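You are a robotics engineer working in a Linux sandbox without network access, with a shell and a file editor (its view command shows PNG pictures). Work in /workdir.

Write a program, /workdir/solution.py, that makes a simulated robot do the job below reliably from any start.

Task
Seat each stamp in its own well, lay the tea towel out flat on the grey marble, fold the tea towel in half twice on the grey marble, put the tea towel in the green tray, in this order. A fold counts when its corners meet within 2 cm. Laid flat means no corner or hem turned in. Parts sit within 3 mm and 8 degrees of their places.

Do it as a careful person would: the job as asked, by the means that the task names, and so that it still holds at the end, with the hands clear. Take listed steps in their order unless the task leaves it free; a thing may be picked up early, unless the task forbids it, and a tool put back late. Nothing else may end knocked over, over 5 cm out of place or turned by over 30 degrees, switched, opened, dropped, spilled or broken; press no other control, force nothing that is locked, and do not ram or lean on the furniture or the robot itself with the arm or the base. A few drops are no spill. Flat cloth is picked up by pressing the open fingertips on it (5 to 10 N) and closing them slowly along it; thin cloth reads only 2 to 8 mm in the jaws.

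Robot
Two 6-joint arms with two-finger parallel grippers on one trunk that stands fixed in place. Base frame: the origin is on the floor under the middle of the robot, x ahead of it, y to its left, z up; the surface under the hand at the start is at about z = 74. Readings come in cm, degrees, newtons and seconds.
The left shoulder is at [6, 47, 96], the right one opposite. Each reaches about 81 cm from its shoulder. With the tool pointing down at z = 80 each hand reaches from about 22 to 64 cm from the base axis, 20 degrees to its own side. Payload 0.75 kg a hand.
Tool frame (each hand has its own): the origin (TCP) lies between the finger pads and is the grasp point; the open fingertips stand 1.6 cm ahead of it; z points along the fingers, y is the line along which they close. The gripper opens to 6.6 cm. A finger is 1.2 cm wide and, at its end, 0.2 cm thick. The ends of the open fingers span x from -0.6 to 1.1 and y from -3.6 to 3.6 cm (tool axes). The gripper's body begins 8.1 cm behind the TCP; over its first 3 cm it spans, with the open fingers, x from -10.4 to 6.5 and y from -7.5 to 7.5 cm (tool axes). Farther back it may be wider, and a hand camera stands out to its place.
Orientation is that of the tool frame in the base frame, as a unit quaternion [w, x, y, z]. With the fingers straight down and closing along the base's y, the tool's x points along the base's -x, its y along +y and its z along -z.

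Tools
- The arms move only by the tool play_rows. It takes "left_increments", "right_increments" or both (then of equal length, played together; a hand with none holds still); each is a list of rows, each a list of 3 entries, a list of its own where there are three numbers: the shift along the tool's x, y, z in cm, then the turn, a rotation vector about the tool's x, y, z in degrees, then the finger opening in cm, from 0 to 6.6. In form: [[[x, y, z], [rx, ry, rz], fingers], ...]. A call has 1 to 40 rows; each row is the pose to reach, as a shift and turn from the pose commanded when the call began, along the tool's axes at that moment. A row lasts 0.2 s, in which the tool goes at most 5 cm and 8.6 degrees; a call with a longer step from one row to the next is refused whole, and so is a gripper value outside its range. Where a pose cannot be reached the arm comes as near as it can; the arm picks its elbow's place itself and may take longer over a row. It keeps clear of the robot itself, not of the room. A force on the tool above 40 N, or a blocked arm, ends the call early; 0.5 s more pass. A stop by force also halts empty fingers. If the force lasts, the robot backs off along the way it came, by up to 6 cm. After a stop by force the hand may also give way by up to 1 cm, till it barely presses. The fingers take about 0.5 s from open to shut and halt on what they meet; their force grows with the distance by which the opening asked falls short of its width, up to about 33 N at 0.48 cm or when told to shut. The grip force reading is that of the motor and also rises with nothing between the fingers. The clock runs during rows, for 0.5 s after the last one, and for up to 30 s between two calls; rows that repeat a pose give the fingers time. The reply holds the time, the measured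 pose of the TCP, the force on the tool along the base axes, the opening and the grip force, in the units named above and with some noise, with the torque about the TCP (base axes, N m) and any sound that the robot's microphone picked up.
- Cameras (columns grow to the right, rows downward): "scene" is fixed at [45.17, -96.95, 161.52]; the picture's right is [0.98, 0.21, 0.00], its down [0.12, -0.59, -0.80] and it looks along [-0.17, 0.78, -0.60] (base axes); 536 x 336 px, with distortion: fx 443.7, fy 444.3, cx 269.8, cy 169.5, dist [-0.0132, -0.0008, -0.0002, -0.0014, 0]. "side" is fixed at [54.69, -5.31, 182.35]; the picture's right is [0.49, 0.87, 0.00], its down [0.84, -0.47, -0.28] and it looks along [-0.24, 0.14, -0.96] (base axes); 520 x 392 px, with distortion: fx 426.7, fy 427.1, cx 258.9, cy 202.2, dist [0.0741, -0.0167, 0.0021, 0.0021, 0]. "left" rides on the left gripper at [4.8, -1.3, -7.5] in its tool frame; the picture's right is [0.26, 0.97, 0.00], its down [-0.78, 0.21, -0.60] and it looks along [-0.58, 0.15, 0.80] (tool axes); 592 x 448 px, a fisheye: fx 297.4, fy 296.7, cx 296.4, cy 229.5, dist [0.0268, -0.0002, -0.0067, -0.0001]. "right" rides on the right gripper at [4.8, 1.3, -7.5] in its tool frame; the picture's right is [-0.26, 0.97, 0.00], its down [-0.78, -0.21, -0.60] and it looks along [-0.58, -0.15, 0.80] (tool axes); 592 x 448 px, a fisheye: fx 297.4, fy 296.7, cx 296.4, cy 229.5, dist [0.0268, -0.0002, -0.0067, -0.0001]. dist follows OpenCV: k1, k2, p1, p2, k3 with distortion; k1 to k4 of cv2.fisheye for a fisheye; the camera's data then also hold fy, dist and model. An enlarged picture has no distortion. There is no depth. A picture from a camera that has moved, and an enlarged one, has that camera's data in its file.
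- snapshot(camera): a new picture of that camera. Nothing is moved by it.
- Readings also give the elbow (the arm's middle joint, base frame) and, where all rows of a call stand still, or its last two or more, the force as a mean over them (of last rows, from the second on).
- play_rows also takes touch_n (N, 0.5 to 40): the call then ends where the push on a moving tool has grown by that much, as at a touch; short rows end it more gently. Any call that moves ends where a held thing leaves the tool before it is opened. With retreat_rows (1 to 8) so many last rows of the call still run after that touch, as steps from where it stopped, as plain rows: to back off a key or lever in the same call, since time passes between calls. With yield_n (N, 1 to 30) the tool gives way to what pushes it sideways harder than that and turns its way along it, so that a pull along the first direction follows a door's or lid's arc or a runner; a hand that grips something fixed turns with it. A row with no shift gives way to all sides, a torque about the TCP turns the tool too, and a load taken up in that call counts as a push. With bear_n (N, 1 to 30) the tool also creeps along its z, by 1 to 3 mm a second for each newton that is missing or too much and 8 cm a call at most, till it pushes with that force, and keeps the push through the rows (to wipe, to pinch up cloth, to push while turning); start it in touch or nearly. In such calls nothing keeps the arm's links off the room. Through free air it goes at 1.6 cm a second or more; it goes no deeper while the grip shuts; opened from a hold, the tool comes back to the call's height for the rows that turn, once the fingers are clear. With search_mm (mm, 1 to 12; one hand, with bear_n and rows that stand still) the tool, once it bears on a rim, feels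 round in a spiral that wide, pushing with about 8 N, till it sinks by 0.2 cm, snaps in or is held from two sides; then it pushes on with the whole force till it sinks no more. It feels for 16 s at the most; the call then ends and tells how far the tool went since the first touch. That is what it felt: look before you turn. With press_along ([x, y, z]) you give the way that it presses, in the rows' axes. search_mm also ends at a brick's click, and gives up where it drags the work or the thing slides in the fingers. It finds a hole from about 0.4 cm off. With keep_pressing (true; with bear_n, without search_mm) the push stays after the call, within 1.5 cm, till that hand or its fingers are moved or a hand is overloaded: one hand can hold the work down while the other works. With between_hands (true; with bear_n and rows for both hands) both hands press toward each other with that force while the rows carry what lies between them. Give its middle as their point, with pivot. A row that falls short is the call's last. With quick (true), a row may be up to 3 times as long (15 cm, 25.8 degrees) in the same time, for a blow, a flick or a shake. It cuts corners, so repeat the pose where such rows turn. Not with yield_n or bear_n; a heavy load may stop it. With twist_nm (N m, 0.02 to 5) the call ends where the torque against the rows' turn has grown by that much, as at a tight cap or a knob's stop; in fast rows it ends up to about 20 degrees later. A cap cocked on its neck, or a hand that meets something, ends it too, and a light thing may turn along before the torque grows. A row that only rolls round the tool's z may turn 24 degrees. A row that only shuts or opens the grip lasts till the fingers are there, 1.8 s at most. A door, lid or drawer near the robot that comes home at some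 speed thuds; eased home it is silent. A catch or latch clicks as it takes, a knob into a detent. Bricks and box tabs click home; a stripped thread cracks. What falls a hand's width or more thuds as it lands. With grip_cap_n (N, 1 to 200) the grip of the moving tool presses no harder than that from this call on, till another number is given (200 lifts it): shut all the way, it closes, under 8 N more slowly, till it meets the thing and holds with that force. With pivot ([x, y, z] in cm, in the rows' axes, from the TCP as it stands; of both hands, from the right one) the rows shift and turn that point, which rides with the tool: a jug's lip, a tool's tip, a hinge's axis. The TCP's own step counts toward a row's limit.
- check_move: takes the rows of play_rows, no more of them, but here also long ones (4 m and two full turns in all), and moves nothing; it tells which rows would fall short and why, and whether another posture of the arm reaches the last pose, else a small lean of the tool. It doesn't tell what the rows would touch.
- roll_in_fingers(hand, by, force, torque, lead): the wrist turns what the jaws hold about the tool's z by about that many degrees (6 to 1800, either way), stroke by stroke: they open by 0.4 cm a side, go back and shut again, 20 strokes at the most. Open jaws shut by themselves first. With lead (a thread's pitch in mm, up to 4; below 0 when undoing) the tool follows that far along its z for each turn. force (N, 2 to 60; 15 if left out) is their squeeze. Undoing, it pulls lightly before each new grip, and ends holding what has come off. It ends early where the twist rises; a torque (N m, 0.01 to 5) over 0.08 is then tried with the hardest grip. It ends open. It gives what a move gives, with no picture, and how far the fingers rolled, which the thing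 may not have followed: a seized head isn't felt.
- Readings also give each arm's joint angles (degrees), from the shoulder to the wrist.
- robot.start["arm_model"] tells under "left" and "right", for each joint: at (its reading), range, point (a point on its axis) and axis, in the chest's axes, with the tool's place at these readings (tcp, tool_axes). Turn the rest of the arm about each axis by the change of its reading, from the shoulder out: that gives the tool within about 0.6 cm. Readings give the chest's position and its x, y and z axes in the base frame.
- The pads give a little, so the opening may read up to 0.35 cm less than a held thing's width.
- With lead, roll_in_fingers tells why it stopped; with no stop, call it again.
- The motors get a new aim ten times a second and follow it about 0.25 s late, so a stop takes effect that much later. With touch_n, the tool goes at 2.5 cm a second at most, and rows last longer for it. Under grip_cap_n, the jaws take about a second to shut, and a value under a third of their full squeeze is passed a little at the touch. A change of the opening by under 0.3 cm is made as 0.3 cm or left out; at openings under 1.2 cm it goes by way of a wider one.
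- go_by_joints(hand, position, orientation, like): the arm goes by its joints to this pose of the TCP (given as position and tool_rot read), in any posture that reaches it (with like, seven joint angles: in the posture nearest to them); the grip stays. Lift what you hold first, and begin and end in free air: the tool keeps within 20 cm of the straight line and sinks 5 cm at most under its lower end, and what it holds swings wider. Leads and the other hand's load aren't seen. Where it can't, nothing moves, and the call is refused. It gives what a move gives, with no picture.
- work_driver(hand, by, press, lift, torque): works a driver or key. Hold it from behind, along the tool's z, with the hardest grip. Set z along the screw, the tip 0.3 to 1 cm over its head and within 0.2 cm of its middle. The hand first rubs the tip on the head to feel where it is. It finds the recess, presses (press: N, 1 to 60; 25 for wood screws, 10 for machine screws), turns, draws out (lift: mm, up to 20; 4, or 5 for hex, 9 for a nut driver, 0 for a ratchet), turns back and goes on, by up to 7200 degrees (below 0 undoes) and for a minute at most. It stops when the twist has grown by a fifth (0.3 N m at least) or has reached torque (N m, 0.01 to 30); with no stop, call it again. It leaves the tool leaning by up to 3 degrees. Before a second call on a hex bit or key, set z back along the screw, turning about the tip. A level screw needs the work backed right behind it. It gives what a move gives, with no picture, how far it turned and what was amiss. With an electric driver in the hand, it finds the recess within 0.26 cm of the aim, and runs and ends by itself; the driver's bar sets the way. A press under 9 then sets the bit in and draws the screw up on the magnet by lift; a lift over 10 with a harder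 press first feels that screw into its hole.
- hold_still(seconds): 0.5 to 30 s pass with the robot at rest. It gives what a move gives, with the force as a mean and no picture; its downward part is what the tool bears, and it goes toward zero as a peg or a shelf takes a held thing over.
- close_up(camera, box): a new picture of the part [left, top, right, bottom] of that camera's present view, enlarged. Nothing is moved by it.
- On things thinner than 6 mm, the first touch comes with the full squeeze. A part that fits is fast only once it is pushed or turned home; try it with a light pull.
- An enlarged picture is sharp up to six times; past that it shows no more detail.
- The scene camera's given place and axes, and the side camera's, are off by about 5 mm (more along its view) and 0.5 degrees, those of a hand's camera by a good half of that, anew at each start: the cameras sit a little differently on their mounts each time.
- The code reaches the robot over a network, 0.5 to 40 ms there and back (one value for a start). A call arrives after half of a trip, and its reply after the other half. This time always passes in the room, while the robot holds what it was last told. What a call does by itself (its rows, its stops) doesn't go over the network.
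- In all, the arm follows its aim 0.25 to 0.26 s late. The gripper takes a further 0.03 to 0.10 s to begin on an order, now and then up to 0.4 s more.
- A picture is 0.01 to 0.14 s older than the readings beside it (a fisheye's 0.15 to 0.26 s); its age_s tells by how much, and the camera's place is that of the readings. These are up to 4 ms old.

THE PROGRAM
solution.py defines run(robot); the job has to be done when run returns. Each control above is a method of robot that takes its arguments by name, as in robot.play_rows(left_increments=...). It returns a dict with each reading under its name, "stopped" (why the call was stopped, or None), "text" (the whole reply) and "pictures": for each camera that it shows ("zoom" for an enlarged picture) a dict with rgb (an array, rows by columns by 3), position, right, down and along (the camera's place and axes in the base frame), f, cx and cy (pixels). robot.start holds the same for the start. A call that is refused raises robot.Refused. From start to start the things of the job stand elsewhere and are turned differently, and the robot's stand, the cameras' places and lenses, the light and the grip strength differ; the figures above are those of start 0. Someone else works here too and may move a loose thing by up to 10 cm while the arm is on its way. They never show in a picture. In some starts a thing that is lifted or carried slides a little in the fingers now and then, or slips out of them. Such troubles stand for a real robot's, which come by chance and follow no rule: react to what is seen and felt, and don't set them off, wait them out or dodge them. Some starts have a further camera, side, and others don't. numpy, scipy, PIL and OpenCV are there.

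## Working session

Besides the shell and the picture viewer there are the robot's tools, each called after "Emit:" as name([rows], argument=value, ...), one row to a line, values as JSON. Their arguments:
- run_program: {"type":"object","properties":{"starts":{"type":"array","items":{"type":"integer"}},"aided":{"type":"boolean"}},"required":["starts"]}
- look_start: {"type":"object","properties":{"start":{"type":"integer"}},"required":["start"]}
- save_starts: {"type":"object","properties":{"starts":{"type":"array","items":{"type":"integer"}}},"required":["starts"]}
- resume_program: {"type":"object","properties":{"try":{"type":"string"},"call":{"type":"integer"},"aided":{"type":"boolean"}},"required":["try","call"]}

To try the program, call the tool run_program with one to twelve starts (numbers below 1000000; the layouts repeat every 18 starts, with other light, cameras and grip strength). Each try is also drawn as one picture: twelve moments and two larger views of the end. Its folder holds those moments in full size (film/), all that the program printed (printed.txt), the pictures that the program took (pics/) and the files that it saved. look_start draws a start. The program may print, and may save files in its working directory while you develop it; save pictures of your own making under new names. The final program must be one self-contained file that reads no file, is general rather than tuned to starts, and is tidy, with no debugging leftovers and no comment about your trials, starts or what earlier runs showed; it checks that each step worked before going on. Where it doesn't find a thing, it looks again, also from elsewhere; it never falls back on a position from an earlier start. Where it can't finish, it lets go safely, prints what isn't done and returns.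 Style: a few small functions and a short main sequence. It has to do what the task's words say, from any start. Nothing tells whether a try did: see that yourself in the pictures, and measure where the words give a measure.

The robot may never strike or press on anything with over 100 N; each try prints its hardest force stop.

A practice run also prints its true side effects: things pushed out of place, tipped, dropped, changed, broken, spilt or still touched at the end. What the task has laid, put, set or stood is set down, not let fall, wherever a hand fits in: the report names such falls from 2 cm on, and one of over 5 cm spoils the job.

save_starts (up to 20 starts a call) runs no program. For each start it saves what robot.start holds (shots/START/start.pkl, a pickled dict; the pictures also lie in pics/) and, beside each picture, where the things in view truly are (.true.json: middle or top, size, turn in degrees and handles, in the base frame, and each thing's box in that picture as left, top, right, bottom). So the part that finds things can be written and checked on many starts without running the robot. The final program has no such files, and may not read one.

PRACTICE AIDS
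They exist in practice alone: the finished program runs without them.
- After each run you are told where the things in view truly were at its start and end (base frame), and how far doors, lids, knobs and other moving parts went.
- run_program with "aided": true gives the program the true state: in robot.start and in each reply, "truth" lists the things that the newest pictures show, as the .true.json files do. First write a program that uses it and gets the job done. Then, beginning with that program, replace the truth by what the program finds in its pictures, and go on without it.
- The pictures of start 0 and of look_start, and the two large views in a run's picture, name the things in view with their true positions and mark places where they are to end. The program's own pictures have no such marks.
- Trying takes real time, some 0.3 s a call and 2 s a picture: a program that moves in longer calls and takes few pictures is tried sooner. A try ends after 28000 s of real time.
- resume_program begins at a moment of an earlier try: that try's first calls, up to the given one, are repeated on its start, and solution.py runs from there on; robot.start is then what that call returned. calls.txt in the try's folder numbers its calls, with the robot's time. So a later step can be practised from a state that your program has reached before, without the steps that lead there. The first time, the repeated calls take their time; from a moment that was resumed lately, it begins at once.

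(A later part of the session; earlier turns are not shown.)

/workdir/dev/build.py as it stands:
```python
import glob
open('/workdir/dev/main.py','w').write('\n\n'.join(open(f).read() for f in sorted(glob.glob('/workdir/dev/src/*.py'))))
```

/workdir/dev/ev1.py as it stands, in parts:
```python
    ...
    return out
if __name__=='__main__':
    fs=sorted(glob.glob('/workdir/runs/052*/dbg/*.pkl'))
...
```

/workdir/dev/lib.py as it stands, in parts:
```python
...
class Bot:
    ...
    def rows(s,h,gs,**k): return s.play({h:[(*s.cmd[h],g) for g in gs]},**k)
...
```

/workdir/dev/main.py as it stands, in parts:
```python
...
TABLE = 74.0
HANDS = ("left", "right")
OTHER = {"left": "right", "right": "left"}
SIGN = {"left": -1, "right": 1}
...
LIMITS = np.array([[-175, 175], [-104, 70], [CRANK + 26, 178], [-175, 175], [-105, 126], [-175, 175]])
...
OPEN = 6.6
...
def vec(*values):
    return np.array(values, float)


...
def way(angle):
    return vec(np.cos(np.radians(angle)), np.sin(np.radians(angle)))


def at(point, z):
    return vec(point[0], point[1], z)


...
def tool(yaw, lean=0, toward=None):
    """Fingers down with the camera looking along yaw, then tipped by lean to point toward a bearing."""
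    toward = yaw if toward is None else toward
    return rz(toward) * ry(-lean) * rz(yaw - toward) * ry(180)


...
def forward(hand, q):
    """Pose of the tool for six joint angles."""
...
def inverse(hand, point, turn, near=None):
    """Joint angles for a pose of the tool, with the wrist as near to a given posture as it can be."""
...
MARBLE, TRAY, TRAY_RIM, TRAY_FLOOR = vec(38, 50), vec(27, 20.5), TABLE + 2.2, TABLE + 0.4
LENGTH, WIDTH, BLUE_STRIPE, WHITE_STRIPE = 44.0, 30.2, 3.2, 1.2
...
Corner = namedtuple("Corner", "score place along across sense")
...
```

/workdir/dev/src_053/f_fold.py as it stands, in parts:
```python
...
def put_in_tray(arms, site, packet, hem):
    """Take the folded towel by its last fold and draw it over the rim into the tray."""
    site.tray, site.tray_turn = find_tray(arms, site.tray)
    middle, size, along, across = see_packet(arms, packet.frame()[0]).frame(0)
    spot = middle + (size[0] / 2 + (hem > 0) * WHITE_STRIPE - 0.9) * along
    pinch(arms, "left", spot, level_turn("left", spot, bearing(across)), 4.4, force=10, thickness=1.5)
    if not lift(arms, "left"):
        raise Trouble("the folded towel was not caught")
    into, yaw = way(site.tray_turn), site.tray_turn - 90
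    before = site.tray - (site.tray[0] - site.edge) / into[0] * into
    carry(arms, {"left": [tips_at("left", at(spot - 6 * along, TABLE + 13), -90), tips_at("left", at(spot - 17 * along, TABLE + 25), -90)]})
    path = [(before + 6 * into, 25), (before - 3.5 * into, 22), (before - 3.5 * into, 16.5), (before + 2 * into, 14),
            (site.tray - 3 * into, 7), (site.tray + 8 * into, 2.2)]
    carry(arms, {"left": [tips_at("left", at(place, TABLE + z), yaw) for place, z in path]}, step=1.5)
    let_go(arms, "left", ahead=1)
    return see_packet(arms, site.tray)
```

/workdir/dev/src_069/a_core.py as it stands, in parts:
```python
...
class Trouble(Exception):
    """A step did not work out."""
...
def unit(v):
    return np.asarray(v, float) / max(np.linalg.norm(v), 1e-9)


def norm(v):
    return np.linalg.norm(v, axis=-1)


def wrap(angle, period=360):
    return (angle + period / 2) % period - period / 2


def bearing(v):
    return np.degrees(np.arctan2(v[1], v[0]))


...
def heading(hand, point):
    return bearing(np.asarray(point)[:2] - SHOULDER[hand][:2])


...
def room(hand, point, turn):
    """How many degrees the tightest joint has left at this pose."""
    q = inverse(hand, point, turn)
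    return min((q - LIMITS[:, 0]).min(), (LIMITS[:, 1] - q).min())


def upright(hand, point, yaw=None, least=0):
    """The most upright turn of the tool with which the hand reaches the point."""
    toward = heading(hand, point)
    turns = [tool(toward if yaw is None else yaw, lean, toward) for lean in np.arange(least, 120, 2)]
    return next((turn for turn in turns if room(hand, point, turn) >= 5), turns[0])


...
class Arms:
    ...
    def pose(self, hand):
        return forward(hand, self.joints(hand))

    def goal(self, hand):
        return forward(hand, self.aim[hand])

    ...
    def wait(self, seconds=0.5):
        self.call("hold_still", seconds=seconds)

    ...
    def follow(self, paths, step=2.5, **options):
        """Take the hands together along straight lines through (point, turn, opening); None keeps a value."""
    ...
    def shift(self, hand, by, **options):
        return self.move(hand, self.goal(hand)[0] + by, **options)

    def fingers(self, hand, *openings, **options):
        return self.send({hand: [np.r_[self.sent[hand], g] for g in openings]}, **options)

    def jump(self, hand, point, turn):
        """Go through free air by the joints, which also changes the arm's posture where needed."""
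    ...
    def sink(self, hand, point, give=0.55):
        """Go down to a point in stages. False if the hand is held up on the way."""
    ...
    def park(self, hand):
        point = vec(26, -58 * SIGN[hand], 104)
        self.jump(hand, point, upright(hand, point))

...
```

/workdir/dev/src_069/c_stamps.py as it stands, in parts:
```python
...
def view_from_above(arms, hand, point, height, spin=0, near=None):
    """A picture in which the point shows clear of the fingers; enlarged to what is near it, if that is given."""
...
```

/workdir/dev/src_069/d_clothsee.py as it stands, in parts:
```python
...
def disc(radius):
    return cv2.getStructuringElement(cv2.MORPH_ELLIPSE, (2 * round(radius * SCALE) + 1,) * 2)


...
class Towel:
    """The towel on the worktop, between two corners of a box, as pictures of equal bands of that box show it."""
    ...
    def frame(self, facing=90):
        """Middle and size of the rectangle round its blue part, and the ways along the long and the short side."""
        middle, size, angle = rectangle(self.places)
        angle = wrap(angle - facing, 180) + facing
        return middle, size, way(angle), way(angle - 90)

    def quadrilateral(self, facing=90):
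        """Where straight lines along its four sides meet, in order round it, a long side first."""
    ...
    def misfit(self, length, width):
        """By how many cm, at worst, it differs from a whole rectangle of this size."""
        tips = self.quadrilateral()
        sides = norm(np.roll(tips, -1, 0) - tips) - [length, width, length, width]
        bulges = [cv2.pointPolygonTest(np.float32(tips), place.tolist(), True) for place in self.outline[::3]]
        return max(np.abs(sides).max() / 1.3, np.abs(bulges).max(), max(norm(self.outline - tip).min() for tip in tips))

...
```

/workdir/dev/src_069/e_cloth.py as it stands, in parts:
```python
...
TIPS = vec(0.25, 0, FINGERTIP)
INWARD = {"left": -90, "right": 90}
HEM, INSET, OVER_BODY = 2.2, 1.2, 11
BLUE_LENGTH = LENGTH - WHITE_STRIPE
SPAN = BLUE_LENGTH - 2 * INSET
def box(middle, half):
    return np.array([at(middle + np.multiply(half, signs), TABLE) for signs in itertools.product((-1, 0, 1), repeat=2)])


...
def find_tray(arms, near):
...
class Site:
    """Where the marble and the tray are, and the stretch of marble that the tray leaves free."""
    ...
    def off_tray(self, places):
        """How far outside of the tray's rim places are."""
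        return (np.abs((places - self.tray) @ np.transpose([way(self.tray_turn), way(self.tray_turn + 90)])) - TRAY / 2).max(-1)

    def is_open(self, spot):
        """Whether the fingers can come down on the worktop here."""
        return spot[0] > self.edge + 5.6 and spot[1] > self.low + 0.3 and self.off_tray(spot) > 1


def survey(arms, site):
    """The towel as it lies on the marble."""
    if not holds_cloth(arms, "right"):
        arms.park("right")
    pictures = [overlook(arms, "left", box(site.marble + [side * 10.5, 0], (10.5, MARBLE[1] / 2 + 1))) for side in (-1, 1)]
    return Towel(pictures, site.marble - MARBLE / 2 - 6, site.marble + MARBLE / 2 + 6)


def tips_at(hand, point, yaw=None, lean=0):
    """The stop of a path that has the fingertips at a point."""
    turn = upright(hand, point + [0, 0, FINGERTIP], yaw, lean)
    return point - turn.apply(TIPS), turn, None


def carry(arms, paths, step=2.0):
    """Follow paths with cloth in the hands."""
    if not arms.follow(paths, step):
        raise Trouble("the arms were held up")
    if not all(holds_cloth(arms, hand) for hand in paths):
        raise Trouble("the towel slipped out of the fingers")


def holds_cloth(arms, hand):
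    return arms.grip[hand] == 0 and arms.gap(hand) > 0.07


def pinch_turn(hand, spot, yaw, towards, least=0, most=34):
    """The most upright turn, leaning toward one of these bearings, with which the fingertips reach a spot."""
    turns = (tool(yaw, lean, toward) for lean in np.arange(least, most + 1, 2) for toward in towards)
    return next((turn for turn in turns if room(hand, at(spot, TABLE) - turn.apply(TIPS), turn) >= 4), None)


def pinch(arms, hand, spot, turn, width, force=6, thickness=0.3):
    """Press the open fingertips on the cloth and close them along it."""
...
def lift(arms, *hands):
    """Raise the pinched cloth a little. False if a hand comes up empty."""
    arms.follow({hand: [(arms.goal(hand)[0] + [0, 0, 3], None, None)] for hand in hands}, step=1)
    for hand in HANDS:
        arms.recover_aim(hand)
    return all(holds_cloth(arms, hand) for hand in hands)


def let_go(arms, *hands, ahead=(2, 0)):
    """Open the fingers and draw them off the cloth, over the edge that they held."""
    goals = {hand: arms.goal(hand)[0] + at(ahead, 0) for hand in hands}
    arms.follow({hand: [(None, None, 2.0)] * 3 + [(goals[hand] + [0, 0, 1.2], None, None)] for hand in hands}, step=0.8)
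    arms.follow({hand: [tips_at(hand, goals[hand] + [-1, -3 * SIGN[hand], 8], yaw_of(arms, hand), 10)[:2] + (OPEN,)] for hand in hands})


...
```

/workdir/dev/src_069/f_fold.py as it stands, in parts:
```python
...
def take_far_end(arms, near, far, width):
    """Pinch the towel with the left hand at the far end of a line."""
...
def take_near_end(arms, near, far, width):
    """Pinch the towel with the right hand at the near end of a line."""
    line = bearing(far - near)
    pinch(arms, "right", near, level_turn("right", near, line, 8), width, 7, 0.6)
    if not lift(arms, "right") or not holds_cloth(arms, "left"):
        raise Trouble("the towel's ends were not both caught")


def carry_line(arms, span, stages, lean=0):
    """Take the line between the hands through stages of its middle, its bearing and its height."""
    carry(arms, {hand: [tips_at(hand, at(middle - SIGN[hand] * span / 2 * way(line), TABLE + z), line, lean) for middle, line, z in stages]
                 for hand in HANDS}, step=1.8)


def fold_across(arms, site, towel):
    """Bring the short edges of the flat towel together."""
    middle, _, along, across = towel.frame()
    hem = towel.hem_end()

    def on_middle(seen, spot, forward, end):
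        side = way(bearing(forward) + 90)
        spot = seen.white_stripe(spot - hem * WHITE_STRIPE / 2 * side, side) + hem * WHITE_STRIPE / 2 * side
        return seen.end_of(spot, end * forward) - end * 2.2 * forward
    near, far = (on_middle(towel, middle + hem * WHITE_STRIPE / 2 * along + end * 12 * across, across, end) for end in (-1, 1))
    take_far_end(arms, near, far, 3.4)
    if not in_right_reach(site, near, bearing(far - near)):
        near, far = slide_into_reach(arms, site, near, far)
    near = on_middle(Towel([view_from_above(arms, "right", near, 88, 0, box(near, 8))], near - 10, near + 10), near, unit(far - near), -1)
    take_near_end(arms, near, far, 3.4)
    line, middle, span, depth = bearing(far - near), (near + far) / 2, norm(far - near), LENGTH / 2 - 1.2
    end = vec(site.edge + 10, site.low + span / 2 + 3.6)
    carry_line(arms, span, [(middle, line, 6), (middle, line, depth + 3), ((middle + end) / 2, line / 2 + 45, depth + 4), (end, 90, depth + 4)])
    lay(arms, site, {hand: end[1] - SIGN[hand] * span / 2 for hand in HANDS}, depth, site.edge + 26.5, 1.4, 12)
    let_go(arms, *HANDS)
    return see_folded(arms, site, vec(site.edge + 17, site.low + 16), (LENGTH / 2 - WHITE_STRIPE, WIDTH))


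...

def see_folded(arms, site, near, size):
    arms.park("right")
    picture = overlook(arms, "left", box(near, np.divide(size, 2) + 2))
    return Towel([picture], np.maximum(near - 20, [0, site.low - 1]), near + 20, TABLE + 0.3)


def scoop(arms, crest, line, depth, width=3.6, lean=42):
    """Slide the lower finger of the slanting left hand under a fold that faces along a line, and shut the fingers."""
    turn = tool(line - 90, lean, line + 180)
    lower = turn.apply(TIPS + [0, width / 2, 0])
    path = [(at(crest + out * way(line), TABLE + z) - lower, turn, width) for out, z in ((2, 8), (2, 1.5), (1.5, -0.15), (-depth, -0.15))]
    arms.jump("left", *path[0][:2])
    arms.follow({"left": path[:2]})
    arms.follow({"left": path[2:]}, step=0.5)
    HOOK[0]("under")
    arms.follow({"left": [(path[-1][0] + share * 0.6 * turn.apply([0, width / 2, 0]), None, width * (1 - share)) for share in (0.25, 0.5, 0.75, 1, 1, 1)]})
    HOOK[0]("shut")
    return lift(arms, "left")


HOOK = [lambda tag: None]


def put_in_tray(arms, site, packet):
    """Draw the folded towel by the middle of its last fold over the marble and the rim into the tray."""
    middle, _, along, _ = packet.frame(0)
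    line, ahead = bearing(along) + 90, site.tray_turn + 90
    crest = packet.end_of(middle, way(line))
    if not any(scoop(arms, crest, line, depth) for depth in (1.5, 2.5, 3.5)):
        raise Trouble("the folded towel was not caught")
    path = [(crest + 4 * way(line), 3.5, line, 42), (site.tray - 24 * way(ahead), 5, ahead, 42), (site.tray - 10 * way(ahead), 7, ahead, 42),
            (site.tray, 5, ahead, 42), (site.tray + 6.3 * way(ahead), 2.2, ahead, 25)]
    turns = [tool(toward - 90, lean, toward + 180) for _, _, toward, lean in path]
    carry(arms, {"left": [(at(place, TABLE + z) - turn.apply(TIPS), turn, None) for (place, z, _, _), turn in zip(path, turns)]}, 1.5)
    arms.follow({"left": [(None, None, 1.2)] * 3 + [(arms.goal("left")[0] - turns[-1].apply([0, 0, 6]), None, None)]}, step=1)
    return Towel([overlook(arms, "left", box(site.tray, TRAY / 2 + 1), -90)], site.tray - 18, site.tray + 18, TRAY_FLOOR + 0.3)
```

View /tmp/a.png

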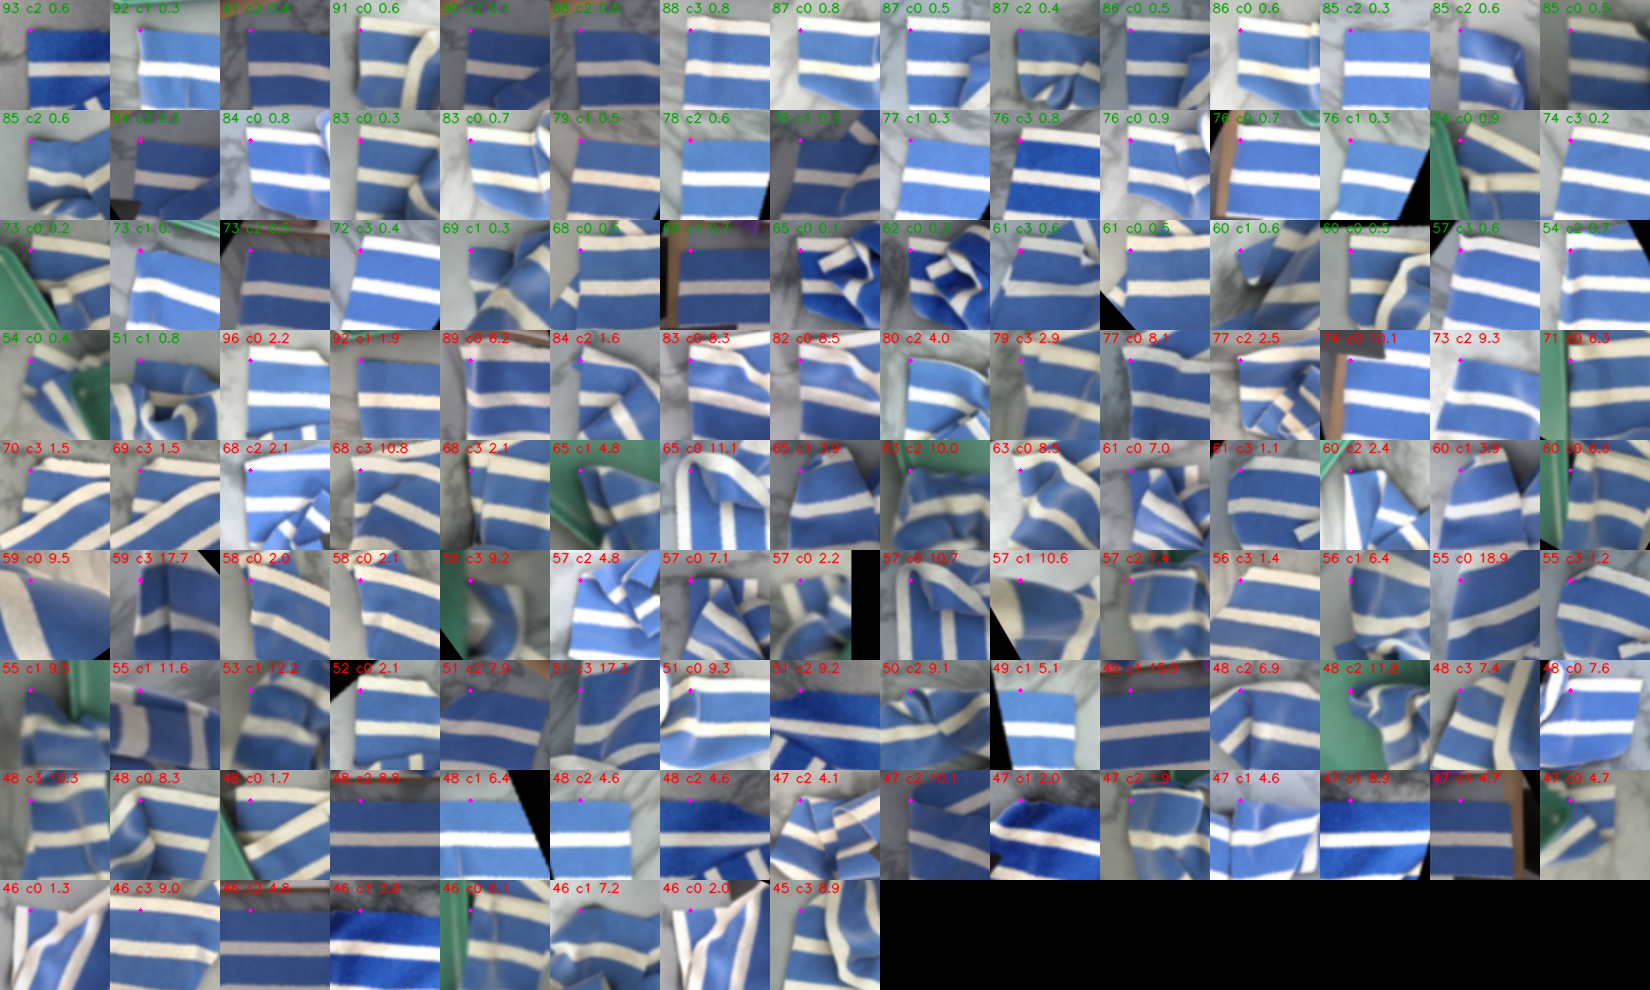

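```bash
cd /workdir; python3 - <<'E'
p='dev/src/e_cloth.py'; s=open(p).read()
i=s.index('def let_go('); 
s=s[:i]+'''def let_go(arms, *hands, ahead=(0, 0)):
    """Open the fingers and draw them off the cloth, over the edge that they held."""
    def stop(hand, by, lean):
        return tips_at(hand, tips_of(arms.goal(hand)) + by, yaw_of(arms, hand), lean)[:2]
    arms.follow({hand: [(None, None, 2.0)] * 3 + [(*stop(hand, at(ahead, 1.2), lean_of(arms, hand)), None)] for hand in hands}, step=0.8)
    arms.follow({hand: [(*stop(hand, vec(0, -3 * SIGN[hand], 8), 10), OPEN)] for hand in hands})


def set_down(arms, site):
    """Lower whatever the hands still hold onto the marble, and open them."""
    holding = [hand for hand in HANDS if holds_cloth(arms, hand)]
    for hand in HANDS:
        if hand not in holding:
            arms.follow({hand: [(None, None, 3.0), (at(arms.goal(hand)[0], max(arms.goal(hand)[0][2], 88)), None, OPEN)]})
            arms.park(hand)
    if holding:
        places = {"left": vec(38, site.middle + 8), "right": vec(34, site.low + 10)}
        arms.follow({hand: [tips_at(hand, at(places[hand], z), INWARD[hand]) for z in (100, TABLE + 5)] for hand in holding})
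        let_go(arms, *holding)


# ---------------------------------------------------------------- spreading the towel

def corner_grip(site, hand, corner, width=3.4):
    """Spot and turn for pinching up the long hem by a corner; None if that is out of reach."""
    spot = corner.place + INSET * corner.along + (width / 2 - 0.5) * corner.across
    yaw = bearing(corner.along)
    turn = pinch_turn(hand, spot, yaw, [yaw, yaw + 180])
    return (spot, turn) if turn is not None and site.is_open(spot) else None


def take_corner(arms, site, hand, near, reach, suits=lambda corner: True):
    """Pick up the best corner that a close look shows within some cm of a place; gives it, or None."""
    for width in (3.4, 4.2, 5.0):
        for _ in range(3):
            picture = view_from_above(arms, hand, near, 89 + reach / 2, 0, box(near, reach + 6))
            corners = [c for c in Towel([picture], near - reach - 8, near + reach + 8).corners()
                       if c.score > 0.45 and norm(c.place - near) < reach and suits(c) and corner_grip(site, hand, c, width)]
            if not corners:
                return None
            corner, centred = corners[0], norm(corners[0].place - near) < 4
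            near, reach = corner.place, 5
            if centred:
                break
        pinch(arms, hand, *corner_grip(site, hand, corner, width), width, force=2 * width)
        if lift(arms, hand):
            return corner
        arms.fingers(hand, OPEN)
    return None


def take_fold(arms, site, towel):
    """Pinch the towel with the left hand as far out from its middle as the fingers have room."""
    inner = towel.points[cv2.erode(np.uint8(towel.shape), disc(2)) > 0][::7, :2]
    for spot in inner[np.argsort(-norm(inner - towel.places.mean(0)))]:
        yaw = heading("left", spot)
        turn = pinch_turn("left", spot, yaw, [yaw])
        if turn is not None and site.is_open(spot) and site.off_tray(spot) > 3:
            view_from_above(arms, "left", spot, 90)
            pinch(arms, "left", spot, turn, 5.5, force=10, thickness=1.5)
            return lift(arms, "left")
    return False


def hold_tray(arms, site):
    """Keep the tray in place with the left fingertips."""
    arms.fingers("left", OPEN)
    arms.jump("left", *tips_at("left", at(site.tray, TABLE + 12), site.tray_turn - 90)[:2])
    arms.sink("left", tips_at("left", at(site.tray, TRAY_FLOOR + 0.4))[0])
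    arms.fingers("left", *[OPEN] * 5, bear_n=12, keep_pressing=True)


def raise_towel(arms, site, hand, towel):
    """Lift the towel clear of the worktop; the other hand steadies the tray if the cloth lies against it."""
    steady = hand == "right" and site.off_tray(towel.places).min() < 0.5
    if steady:
        hold_tray(arms, site)
    carry(arms, {hand: [tips_at(hand, at(arms.goal(hand)[0], TABLE + z), yaw_of(arms, hand)) for z in (25, 48)]}, step=2.5)
    if steady:
        arms.shift("left", vec(0, 0, 10))


def take_trailing_corner(arms, site, hand):
    """The other hand lets the towel hang and draws its lower end up over the worktop's edge; this one takes the corner there."""
    holder, start = OTHER[hand], site.edge - 2.5
    lane, veer = (min(site.low + 25, 15), -20) if hand == "left" else (np.clip(site.low + 3, -8, 0), 30)
    for yaw, senses in ((90, [1]), (45, [1]), (-90, [1]), (90, [1, -1])):
        arms.park(hand)
        carry(arms, {holder: [tips_at(holder, vec(start + 10, lane, TABLE + 55), yaw_of(arms, holder)),
                              tips_at(holder, vec(start, lane, TABLE + 56), yaw)]}, step=3)
        arms.wait(1)
        path = [(start, lane, 45), (start + 12, lane + veer / 5, 42), (51, lane + veer, 31)]
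        carry(arms, {holder: [tips_at(holder, vec(x, y, TABLE + z), yaw) for x, y, z in path]})
        if take_corner(arms, site, hand, vec(32, lane + veer / 3), 12, lambda corner: corner.sense in senses):
            return
    raise Trouble("no trailing corner of the towel was found")


def take_first_corner(arms, site, towel):
    """Get the towel to hang from the right hand by a corner."""
    def suits(corner):
        return corner.score > 0.55 and corner.sense > 0 and corner_grip(site, "right", corner)
    arms.park("left")
    if any(take_corner(arms, site, "right", corner.place, 5, suits) for corner in list(filter(suits, towel.corners()))[:2]):
        return raise_towel(arms, site, "right", towel)
    arms.park("right")
    if not take_fold(arms, site, towel):
        raise Trouble("the towel could not be picked up")
    raise_towel(arms, site, "left", towel)
    take_trailing_corner(arms, site, "right")
    arms.follow({"left": [tips_at("left", vec(42, site.middle + 5, TABLE + 5), yaw_of(arms, "left"))]})
    let_go(arms, "left")


def stretch(arms, right, most):
    """Hang the towel between the hands and part them until it is taut; gives their distance then."""
    def apart(pose):
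        return norm(tips_of(pose("left")) - tips_of(pose("right")))
    first = np.clip(apart(arms.pose) - 1, most - 10, most - 5)
    ends = {"right": right, "left": right + [0, first, 0]}
    halfway = {hand: at((tips_of(arms.goal(hand)) + ends[hand]) / 2, TABLE + 24) for hand in HANDS}
    carry(arms, {hand: [tips_at(hand, halfway[hand], yaw_of(arms, hand)), tips_at(hand, ends[hand], INWARD[hand])] for hand in HANDS})
    lags = []
    for span in np.linspace(first, most, int((most - first) / 1.2) + 2)[1:]:
        carry(arms, {"left": [tips_at("left", right + [0, span, 0], INWARD["left"])], "right": [(None, None, None)]})
        lags.append(span - apart(arms.pose))
        if lags[-1] > min(lags) + 0.8:
            break
    return apart(arms.pose)


def lay(arms, site, right, most, away):
    """Stretch what the hands hold and lay it down, trailing: from over the worktop's edge outward, or from afar inward."""
    path = AWAY if away else INWARDS
    span = stretch(arms, vec(site.edge + (8 if away else 30), right, TABLE + 33), most) - 0.6
    widths = [span if z > 5 else min(span, SPAN) for _, z in path]
    carry(arms, {hand: [tips_at(hand, vec(site.edge + x, right + (hand == "left") * width, TABLE + z), INWARD[hand])
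                        for (x, z), width in zip(path, widths)] for hand in HANDS}, step=2)


AWAY = [(4, 29.5), (-4, 28.5), (-4, 23), (3, 20.5), (23.5, 4.5), (33.5, 1.5)]
INWARDS = [(41, 30), (34, 25), (15, 8), (7.5, 1.5)]


def take_long_edge(arms, site):
    """The right hand holds a corner: lay the towel double along its diagonal, and take the tip of the longer flap with the left."""
    def suits(corner):
        chord = tips_of(arms.goal("right"))[:2] - corner.place
        return corner.sense < 0 and 32 < norm(chord) < LENGTH and corner.along @ unit(chord) > 0.8
    for _ in range(3):
        take_trailing_corner(arms, site, "left")
        lay(arms, site, site.low + 1.5, 48, away=False)
        let_go(arms, "left")
        HOOK[0]("triangle")
        if any(take_corner(arms, site, "left", corner.place, 5, suits) for corner in survey(arms, site).corners() if suits(corner)):
            return
    raise Trouble("no long edge of the towel lies free")


def long_edge(site, towel):
    """Two corners with a whole long edge between them, if the hands can reach them; a far edge before a near one."""
    corners = [corner for corner in towel.corners() if corner.score > 0.6]
    edges = []
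    for left, right in itertools.permutations(corners, 2):
        chord = left.place - right.place
        if (abs(norm(chord) - BLUE_LENGTH) < 2.5 and chord[1] > 20 and min(right.along @ unit(chord), -left.along @ unit(chord)) > 0.9
                and right.sense != left.sense and corner_grip(site, "left", left) and corner_grip(site, "right", right)):
            edges.append({"right": right, "left": left})
    return max(edges, key=lambda edge: min(corner.score for corner in edge.values()), default=None)


def spread(arms, site):
    """Lay the towel out flat; gives how it then lies."""
    for _ in range(ROUNDS[0]):
        towel = survey(arms, site)
        if towel.misfit(BLUE_LENGTH, WIDTH) < 1.0:
            return towel
        try:
            edge = long_edge(site, towel)
            if not edge:
                take_first_corner(arms, site, towel)
                take_long_edge(arms, site)
            elif not all(take_corner(arms, site, hand, corner.place, 4, lambda seen: seen.sense == corner.sense) for hand, corner in edge.items()):
                raise Trouble("the corners of the towel were not caught")
            away = not edge or edge["right"].sense > 0
            lay(arms, site, site.middle - SPAN / 2, SPAN + 0.5, away)
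            let_go(arms, *HANDS, ahead=(2 if away else -1.5, 0))
        except Trouble as trouble:
            print(f"{trouble}; starting anew")
            set_down(arms, site)
    towel = survey(arms, site)
    if towel.misfit(BLUE_LENGTH, WIDTH) < 1.6:
        return towel
    raise Trouble("the towel could not be laid flat")


ROUNDS = [2]
HOOK = [lambda tag: None]
'''
s=s.replace('''def carry(arms, paths, step=2.0):''','''def tips_of(pose):
    return pose[0] + pose[1].apply(TIPS)


def yaw_of(arms, hand):
    """The yaw that the hand would have if it were set upright."""
    x, y, _, _ = arms.goal(hand)[1].as_quat()
    return wrap(2 * np.degrees(np.arctan2(-x, y)))


def lean_of(arms, hand):
    return np.degrees(np.arccos(min(-arms.goal(hand)[1].apply([0, 0, 1])[2], 1)))


def carry(arms, paths, step=2.0):''')
s=s.replace("HEM, INSET, OVER_BODY = 2.2, 1.2, 11","INSET = 1.2")
open(p,'w').write(s)

p='dev/src/f_fold.py'; s=open(p).read()
i=s.index("    line, middle, span, depth = bearing(far - near), (near + far) / 2"); j=s.index("def see_folded")
s=s[:i]+'''    end = max(site.low + 2.5, -3)
    start = min(end + 27, 27.5)
    lay_fold(arms, site, near, far, [(start, 22.3), (start - 7.5, 18.3), (end + 4, 5), (end, 1.4)], 0)
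    let_go(arms, *HANDS, ahead=(0, -1.5))
    return see_folded(arms, site, vec(site.edge + 20, end + 10), (WIDTH, LENGTH / 2 - WHITE_STRIPE))


def fold_along(arms, site, half):
    """Fold the doubled towel once more, square to its first fold."""
    a, b, c, d = half.quadrilateral(0)
    near, far = sorted([(a + b) / 2, (c + d) / 2], key=lambda spot: spot[1])
    near, far = near + 1.6 * unit(far - near), far - 1.4 * unit(far - near)
    take_far_end(arms, near, far, 6.4)
    arms.jump("right", *tips_at("right", at(near - 3 * unit(far - near), TABLE + 8), bearing(far - near), 12)[:2])
    take_near_end(arms, near, far, 6.4)
    start = max(site.low + 2, -6)
    lay_fold(arms, site, near, far, [(start, 15.3), (start + 6, 12), (start + 16, 3.5), (start + 19, 1.4)], 14)
    let_go(arms, *HANDS, ahead=(0, 2))
    return see_folded(arms, site, vec(site.edge + 16, start + 13), (LENGTH / 2, WIDTH / 2))


'''+s[j:]
i=s.index("def carry_line("); j=s.index("def fold_across")
s=s[:i]+'''def lay_fold(arms, site, near, far, path, lean):
    """Raise the line between the hands, turn it to point away from the robot, and lay it down along a path of y and height."""
    middle, line, span, top = (near + far) / 2, bearing(far - near), norm(far - near), path[0][1] + 0.7
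    stages = [(vec(site.edge + 7 + span / 2, y), 0, z) for y, z in path]
    stages = [(middle, line, 6), (middle, line, top), ((middle + stages[0][0]) / 2, line / 2, top)] + stages
    carry(arms, {hand: [tips_at(hand, at(middle - SIGN[hand] * span / 2 * way(line), TABLE + z), line, lean) for middle, line, z in stages]
                 for hand in HANDS}, step=1.8)


'''+s[j:]
s=s.replace('''((2, 8), (2, 1.5), (1.5, -0.15), (-depth, -0.15))]''','''((2, 8), (2, 1.5), (1.2, 0.1), (-depth, 0.1))]''')
s=s.replace('''    arms.follow({"left": path[2:]}, step=0.5)
    HOOK[0]("under")
    arms.follow({"left": [(path[-1][0] + share''','''    arms.follow({"left": path[2:]}, step=0.5, touch_n=12)
    HOOK[0]("under")
    arms.follow({"left": [(arms.goal("left")[0] + share''')
s=s.replace('''HOOK = [lambda tag: None]


''','')
s=s.replace("for depth in (1.5, 2.5, 3.5))","for depth in (0.6, 1.5, 2.5))")
s=s.replace('''    middle, _, along, _ = packet.frame(0)
''','''    site.tray, site.tray_turn = find_tray(arms, site.tray)
    middle, _, along, _ = packet.frame(0)
''')
open(p,'w').write(s)
E
python3 dev/build.py; grep -n "def view_from_above" -A16 dev/src/c_stamps.py
```

```text
40:def view_from_above(arms, hand, point, height, spin=0, near=None):
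41-    """A picture in which the point shows clear of the fingers; enlarged to what is near it, if that is given."""
42-    yaw = heading(hand, point) + spin
43-    place = at(point[:2] + 1.5 * way(yaw), height)
44-    turn = upright(hand, place, yaw)
45-    if norm(arms.goal(hand)[0] - place) > 25:
46-        arms.jump(hand, place, turn)
47-    else:
48-        arms.follow({hand: [(at(arms.goal(hand)[0], max(arms.goal(hand)[0][2], 84)), None, None), (place, turn, None)]})
49-    return arms.look(hand, near)
50-
51-
52-def measure_holder(arms, holder, empty):
53-    """Pose of the holder from a close look at its empty wells; None if it is not about there."""
54-    picture = view_from_above(arms, STAMP_HAND, holder, 93, 0, around(holder, 10, 0))
55-    for _ in range(3):
56-        holder, fit = see_wells(picture, holder, empty, (2, 2, 0.02, 10, 0.01, 0.01))
```

```bash
cd /workdir; python3 - <<'E'
p='dev/src/e_cloth.py'; s=open(p).read()
s=s.replace('''    for yaw, senses in ((90, [1]), (45, [1]), (-90, [1]), (90, [1, -1])):
        arms.park(hand)
        carry(arms, {holder: [tips_at(holder, vec(start + 10, lane, TABLE + 55), yaw_of(arms, holder)),
                              tips_at(holder, vec(start, lane, TABLE + 56), yaw)]}, step=3)''','''    for spin, senses in ((10, [1]), (-90, [1]), (110, [1]), (10, [1, -1])):
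        yaw = heading(holder, (start, lane)) + spin
        arms.park(hand)
        carry(arms, {holder: [tips_at(holder, vec(start + 10, lane, TABLE + 55)), tips_at(holder, vec(start, lane, TABLE + 56), yaw)]}, step=3)''')
open(p,'w').write(s)
p='dev/src/f_fold.py'; s=open(p).read()
s=s.replace("(1.2, 0.1), (-depth, 0.1))]","(1.2, 0.2), (-depth, 0.2))]").replace(", step=0.5, touch_n=12)",", step=0.5)")
open(p,'w').write(s)
E
python3 dev/build.py
cat > dev/mock.py <<'E'
"""kinematic dry run of the cloth motions"""
import sys; sys.path.insert(0,'/workdir/dev')
import main,pickle
from main import *
np.set_printoptions(precision=1,suppress=True,linewidth=200)
def keepout(h,p):
    z=p[2]
    need=np.interp(z,[76,80,83,86],[25.3,24.2,22.6,12])
    if h=='left' and p[1]>=36: need=max(need,np.interp(z,[80,86,89,95],[27,22,20,12]))
    return need-p[0]
class Mock(Arms):
    def __init__(s):
        s.grip={h:OPEN for h in HANDS}; s.aim={}; s.sent={}; s.error={h:np.zeros(12) for h in HANDS}; s.sense={h:np.zeros(6) for h in HANDS}; s.read={}; s.moving=False; s.rows=0
        for h in HANDS: p=vec(26,-58*SIGN[h],104); s.aim[h]=s.sent[h]=inverse(h,p,upright(h,p))
    def joints(s,h): return s.aim[h]
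    def gap(s,h): return max(s.grip[h],0.3)
    def command(s,h,q,b): return q
    def forget_aim(s,h): pass
    def recover_aim(s,h): pass
    def wait(s,*a): pass
    def check(s,rows):
        who=[f.f_code.co_name for f in (sys._getframe(k) for k in range(2,6) if k<len(__import__('inspect').stack())) if f.f_code.co_name not in('follow','carry','move','shift','<module>','<genexpr>')][:2]
        for h,R in rows.items():
            Q=np.vstack([s.sent[h],np.array(R)[:,:6]]); rm=np.minimum(Q-LIMITS[:,0],LIMITS[:,1]-Q); P=[forward(h,q) for q in Q]
            k,j=np.unravel_index(rm.argmin(),rm.shape)
            if rm.min()<2: print('   LIMIT',who,h,'joint',j+1,round(rm.min(),1),P[k][0])
            ko=[keepout(h,p) for p,_ in P]
            if max(ko)>0: print('   KEEPOUT',who,h,round(max(ko),1),P[np.argmax(ko)][0])
            if len(R)>1 and np.abs(np.diff(Q,axis=0)).max()>40: k=np.abs(np.diff(Q,axis=0)).max(1).argmax(); print('   FLIP',who,h,Q[k],Q[k+1],P[k][0])
            o=OTHER[h]; PO=[forward(o,q) for q in np.array(rows[o])[:,:6]] if o in rows else [forward(o,s.sent[o])]*len(R)
            d=min(norm((p-R_.apply([0,0,10]))-(po-Ro.apply([0,0,10]))) for (p,R_),(po,Ro) in zip(P[1:],PO))
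            if d<19 and h=='left': print('   NEAR',who,round(d,1))
            lean=max(np.degrees(np.arccos(min(1,-R_.apply([0,0,1])[2]))) for _,R_ in P)
            if lean>50: print('   lean',who,h,round(lean))
    def send(s,rows,**k):
        s.check(rows); s.rows+=max(map(len,rows.values()))
        for h in rows: s.sent[h],s.grip[h]=rows[h][-1][:6],rows[h][-1][6]
        return True
    def jump(s,h,p,R):
        q=inverse(h,p,R); s.sent[h]=q; s.check({h:[np.r_[q,0]]}); s.aim[h]=q; return True
    def look(s,*a): return None
def site_for(yc,turn=0):
    s=Site.__new__(Site); s.marble=vec(41,yc); s.tray=vec(40,yc+32.5); s.tray_turn=turn; s.edge=20; s.low=yc-25; s.middle=yc-1.5; return s
class FakeTowel:
    def __init__(s,mid,size,ang=0,cs=()): s.mid,s.size,s.ang,s.cs=mid,vec(*size),ang,cs; s.places=box(mid,s.size/2)[:,:2]
    def corners(s): return list(s.cs)
    def frame(s,f=90): return s.mid,s.size,way(f),way(f-90)
    def hem_end(s): return 1
    def white_stripe(s,p,a): return p
    def end_of(s,p,o): return p+o*(np.max((s.places-p)@o))
    def quadrilateral(s,f=90):
        a,c=way(f)*s.size.max()/2,way(f-90)*s.size.min()/2; return np.array([s.mid+a+c,s.mid-a+c,s.mid-a-c,s.mid+a-c])
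def C(p,ang,sense): return Corner(0.9,vec(*p),way(ang),way(ang+90*sense),sense)
NEXT=[]
def take_corner(arms,site,hand,near,reach,suits=lambda c:True):
    c=NEXT.pop(0)
    if c is None: view_from_above(arms,hand,near,89+reach/2); return None
    view_from_above(arms,hand,near,89+reach/2); g=corner_grip(site,hand,c)
    if not g or not suits(c): print('   NOGRIP',hand,c.place,bool(g)); raise Trouble('x')
    pinch(arms,hand,*g,3.4); lift(arms,hand); return c
main.take_corner=take_corner
main.overlook=lambda a,h,pts,yaw=0:a.jump(h,at(pts.mean(0)-[12,0,0],105),upright(h,at(pts.mean(0)-[12,0,0],105),-15))
if __name__=='__main__':
  for yc in (15,25,5):
    print('yc',yc); a=Mock(); s=site_for(yc); low=s.low; lane=min(low+25,15)
    A=C((42.5,yc-14),37,1); B=C((50,low+35),-125,-1)
    NEXT[:]=[A,None,None,C((32,lane-6),-70,1),B]
    main.survey=lambda a,s:FakeTowel(vec(40,yc),(20,36),cs=[B])
    try:
        take_first_corner(a,s,FakeTowel(vec(40,yc+5),(20,36),cs=[A])); take_long_edge(a,s); lay(a,s,s.middle-SPAN/2,SPAN+.5,True); let_go(a,*HANDS,ahead=(2,0))
        print('  near edge round'); NEXT[:]=[C((25.3,low+2),90,-1),C((25.3,low+44.5),-90,1)]
        for h in('right','left'): take_corner(a,s,h,NEXT[0].place,4)
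        lay(a,s,s.middle-SPAN/2,SPAN+.5,False); let_go(a,*HANDS,ahead=(-1.5,0))
        print('  far edge round'); NEXT[:]=[C((55.5,low+2),90,1),C((55.5,low+44.5),-90,-1)]
        for h in('right','left'): take_corner(a,s,h,NEXT[0].place,4)
        lay(a,s,s.middle-SPAN/2,SPAN+.5,True); let_go(a,*HANDS,ahead=(2,0))
    except Trouble as e: print('TROUBLE',e)
    print('  fallback'); a=Mock(); ln=np.clip(low+3,-8,0); NEXT[:]=[None,None,C((32,ln+10),60,1)]
    main.take_fold=lambda a,s,t:(view_from_above(a,'left',vec(40,yc),90),pinch(a,'left',vec(40,yc),tool(-45),5),lift(a,'left'))
    try: take_first_corner(a,s,FakeTowel(vec(40,yc),(20,30)))
    except Trouble as e: print('TROUBLE',e)
    print('  folds'); a=Mock(); a.park('right')
    main.Towel=lambda pics,lo,hi,h=0:FakeTowel((lo+hi)/2,(4.4,4.4))
    main.see_folded=lambda a,s,near,size:(a.park('right'),FakeTowel(near,size))[1]
    main.find_tray=lambda a,n:(n,0)
    try:
        half=fold_across(a,s,FakeTowel(vec(40.4,s.middle),(30.2,42.8))); pk=fold_along(a,s,half); put_in_tray(a,s,pk); print('  ok',half.mid,pk.mid)
    except Trouble as e: print('TROUBLE',e)
E
python3 dev/mock.py
```

```text
yc 15
   lean ['send', 'raise_towel'] right 60
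   lean ['send', 'take_trailing_corner'] right 86
   lean ['send', 'take_trailing_corner'] right 82
   lean ['send', 'take_trailing_corner'] right 86
   lean ['send', 'take_trailing_corner'] right 82
   lean ['send', 'take_trailing_corner'] right 87
   lean ['send', 'take_trailing_corner'] right 82
  near edge round
  far edge round
  fallback
   lean ['send', 'take_trailing_corner'] left 68
   lean ['send', 'take_trailing_corner'] left 64
   lean ['send', 'take_trailing_corner'] left 68
   lean ['send', 'take_trailing_corner'] left 64
   lean ['send', 'take_trailing_corner'] left 68
   lean ['send', 'take_trailing_corner'] left 64
   NEAR ['send', 'take_first_corner'] 17.4
   NEAR ['send', 'let_go'] 17.4
   NEAR ['send', 'let_go'] 18.5
  folds
   lean ['send', 'lay_fold'] right 60
   NEAR ['send', 'lay_fold'] 17.4
   NEAR ['send', 'let_go'] 17.4
   NEAR ['send', 'let_go'] 18.5
  ok [40.  7.] [36.  7.]
yc 25
   lean ['send', 'take_trailing_corner'] left 56
   lean ['send', 'take_trailing_corner'] left 52
   NOGRIP right [42.5 11. ] False
TROUBLE x
  fallback
   lean ['send', 'take_trailing_corner'] left 56
   lean ['send', 'take_trailing_corner'] left 52
   lean ['send', 'take_trailing_corner'] left 56
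   lean ['send', 'take_trailing_corner'] left 52
   lean ['send', 'take_trailing_corner'] left 56
   lean ['send', 'take_trailing_corner'] left 52
  folds
   lean ['jump', 'slide_into_reach'] right 54
   LIMIT ['send', 'slide_into_reach'] right joint 3 -26.0 [26.7 21.5 82.3]
   KEEPOUT ['send', 'slide_into_reach'] right 1.8 [23.5 11.  75.6]
   lean ['send', 'slide_into_reach'] right 54
   LIMIT ['send', 'slide_into_reach'] right joint 3 -26.0 [23.5 11.  75.6]
   KEEPOUT ['send', 'slide_into_reach'] right 1.8 [23.5 11.  75.6]
   FLIP ['send', 'lay_fold'] right [73.3 49.1 56.5 44.1  2.8 25.9] [74.  52.8 53.7 -3.1 -4.5 77.3] [26.8 24.5 97. ]
   lean ['send', 'lay_fold'] right 78
   NEAR ['send', 'lay_fold'] 17.4
  ok [40.  12.5] [36. 15.]
yc 5
   lean ['send', 'take_trailing_corner'] right 64
   lean ['send', 'take_trailing_corner'] right 60
   lean ['send', 'take_trailing_corner'] right 64
   lean ['send', 'take_trailing_corner'] right 60
   lean ['send', 'take_trailing_corner'] right 65
   lean ['send', 'take_trailing_corner'] right 60
  near edge round
  far edge round
  fallback
   lean ['send', 'take_trailing_corner'] left 70
   lean ['send', 'take_trailing_corner'] left 66
   lean ['send', 'take_trailing_corner'] left 70
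   lean ['send', 'take_trailing_corner'] left 66
   lean ['send', 'take_trailing_corner'] left 70
   lean ['send', 'take_trailing_corner'] left 66
   NEAR ['send', 'take_first_corner'] 11.6
   NEAR ['send', 'let_go'] 11.6
   NEAR ['send', 'let_go'] 12.5
  folds
   lean ['send', 'lay_fold'] right 60
   NEAR ['send', 'lay_fold'] 17.4
   NEAR ['send', 'let_go'] 17.4
   NEAR ['send', 'let_go'] 18.5
  ok [40.  7.] [36.  7.]
```

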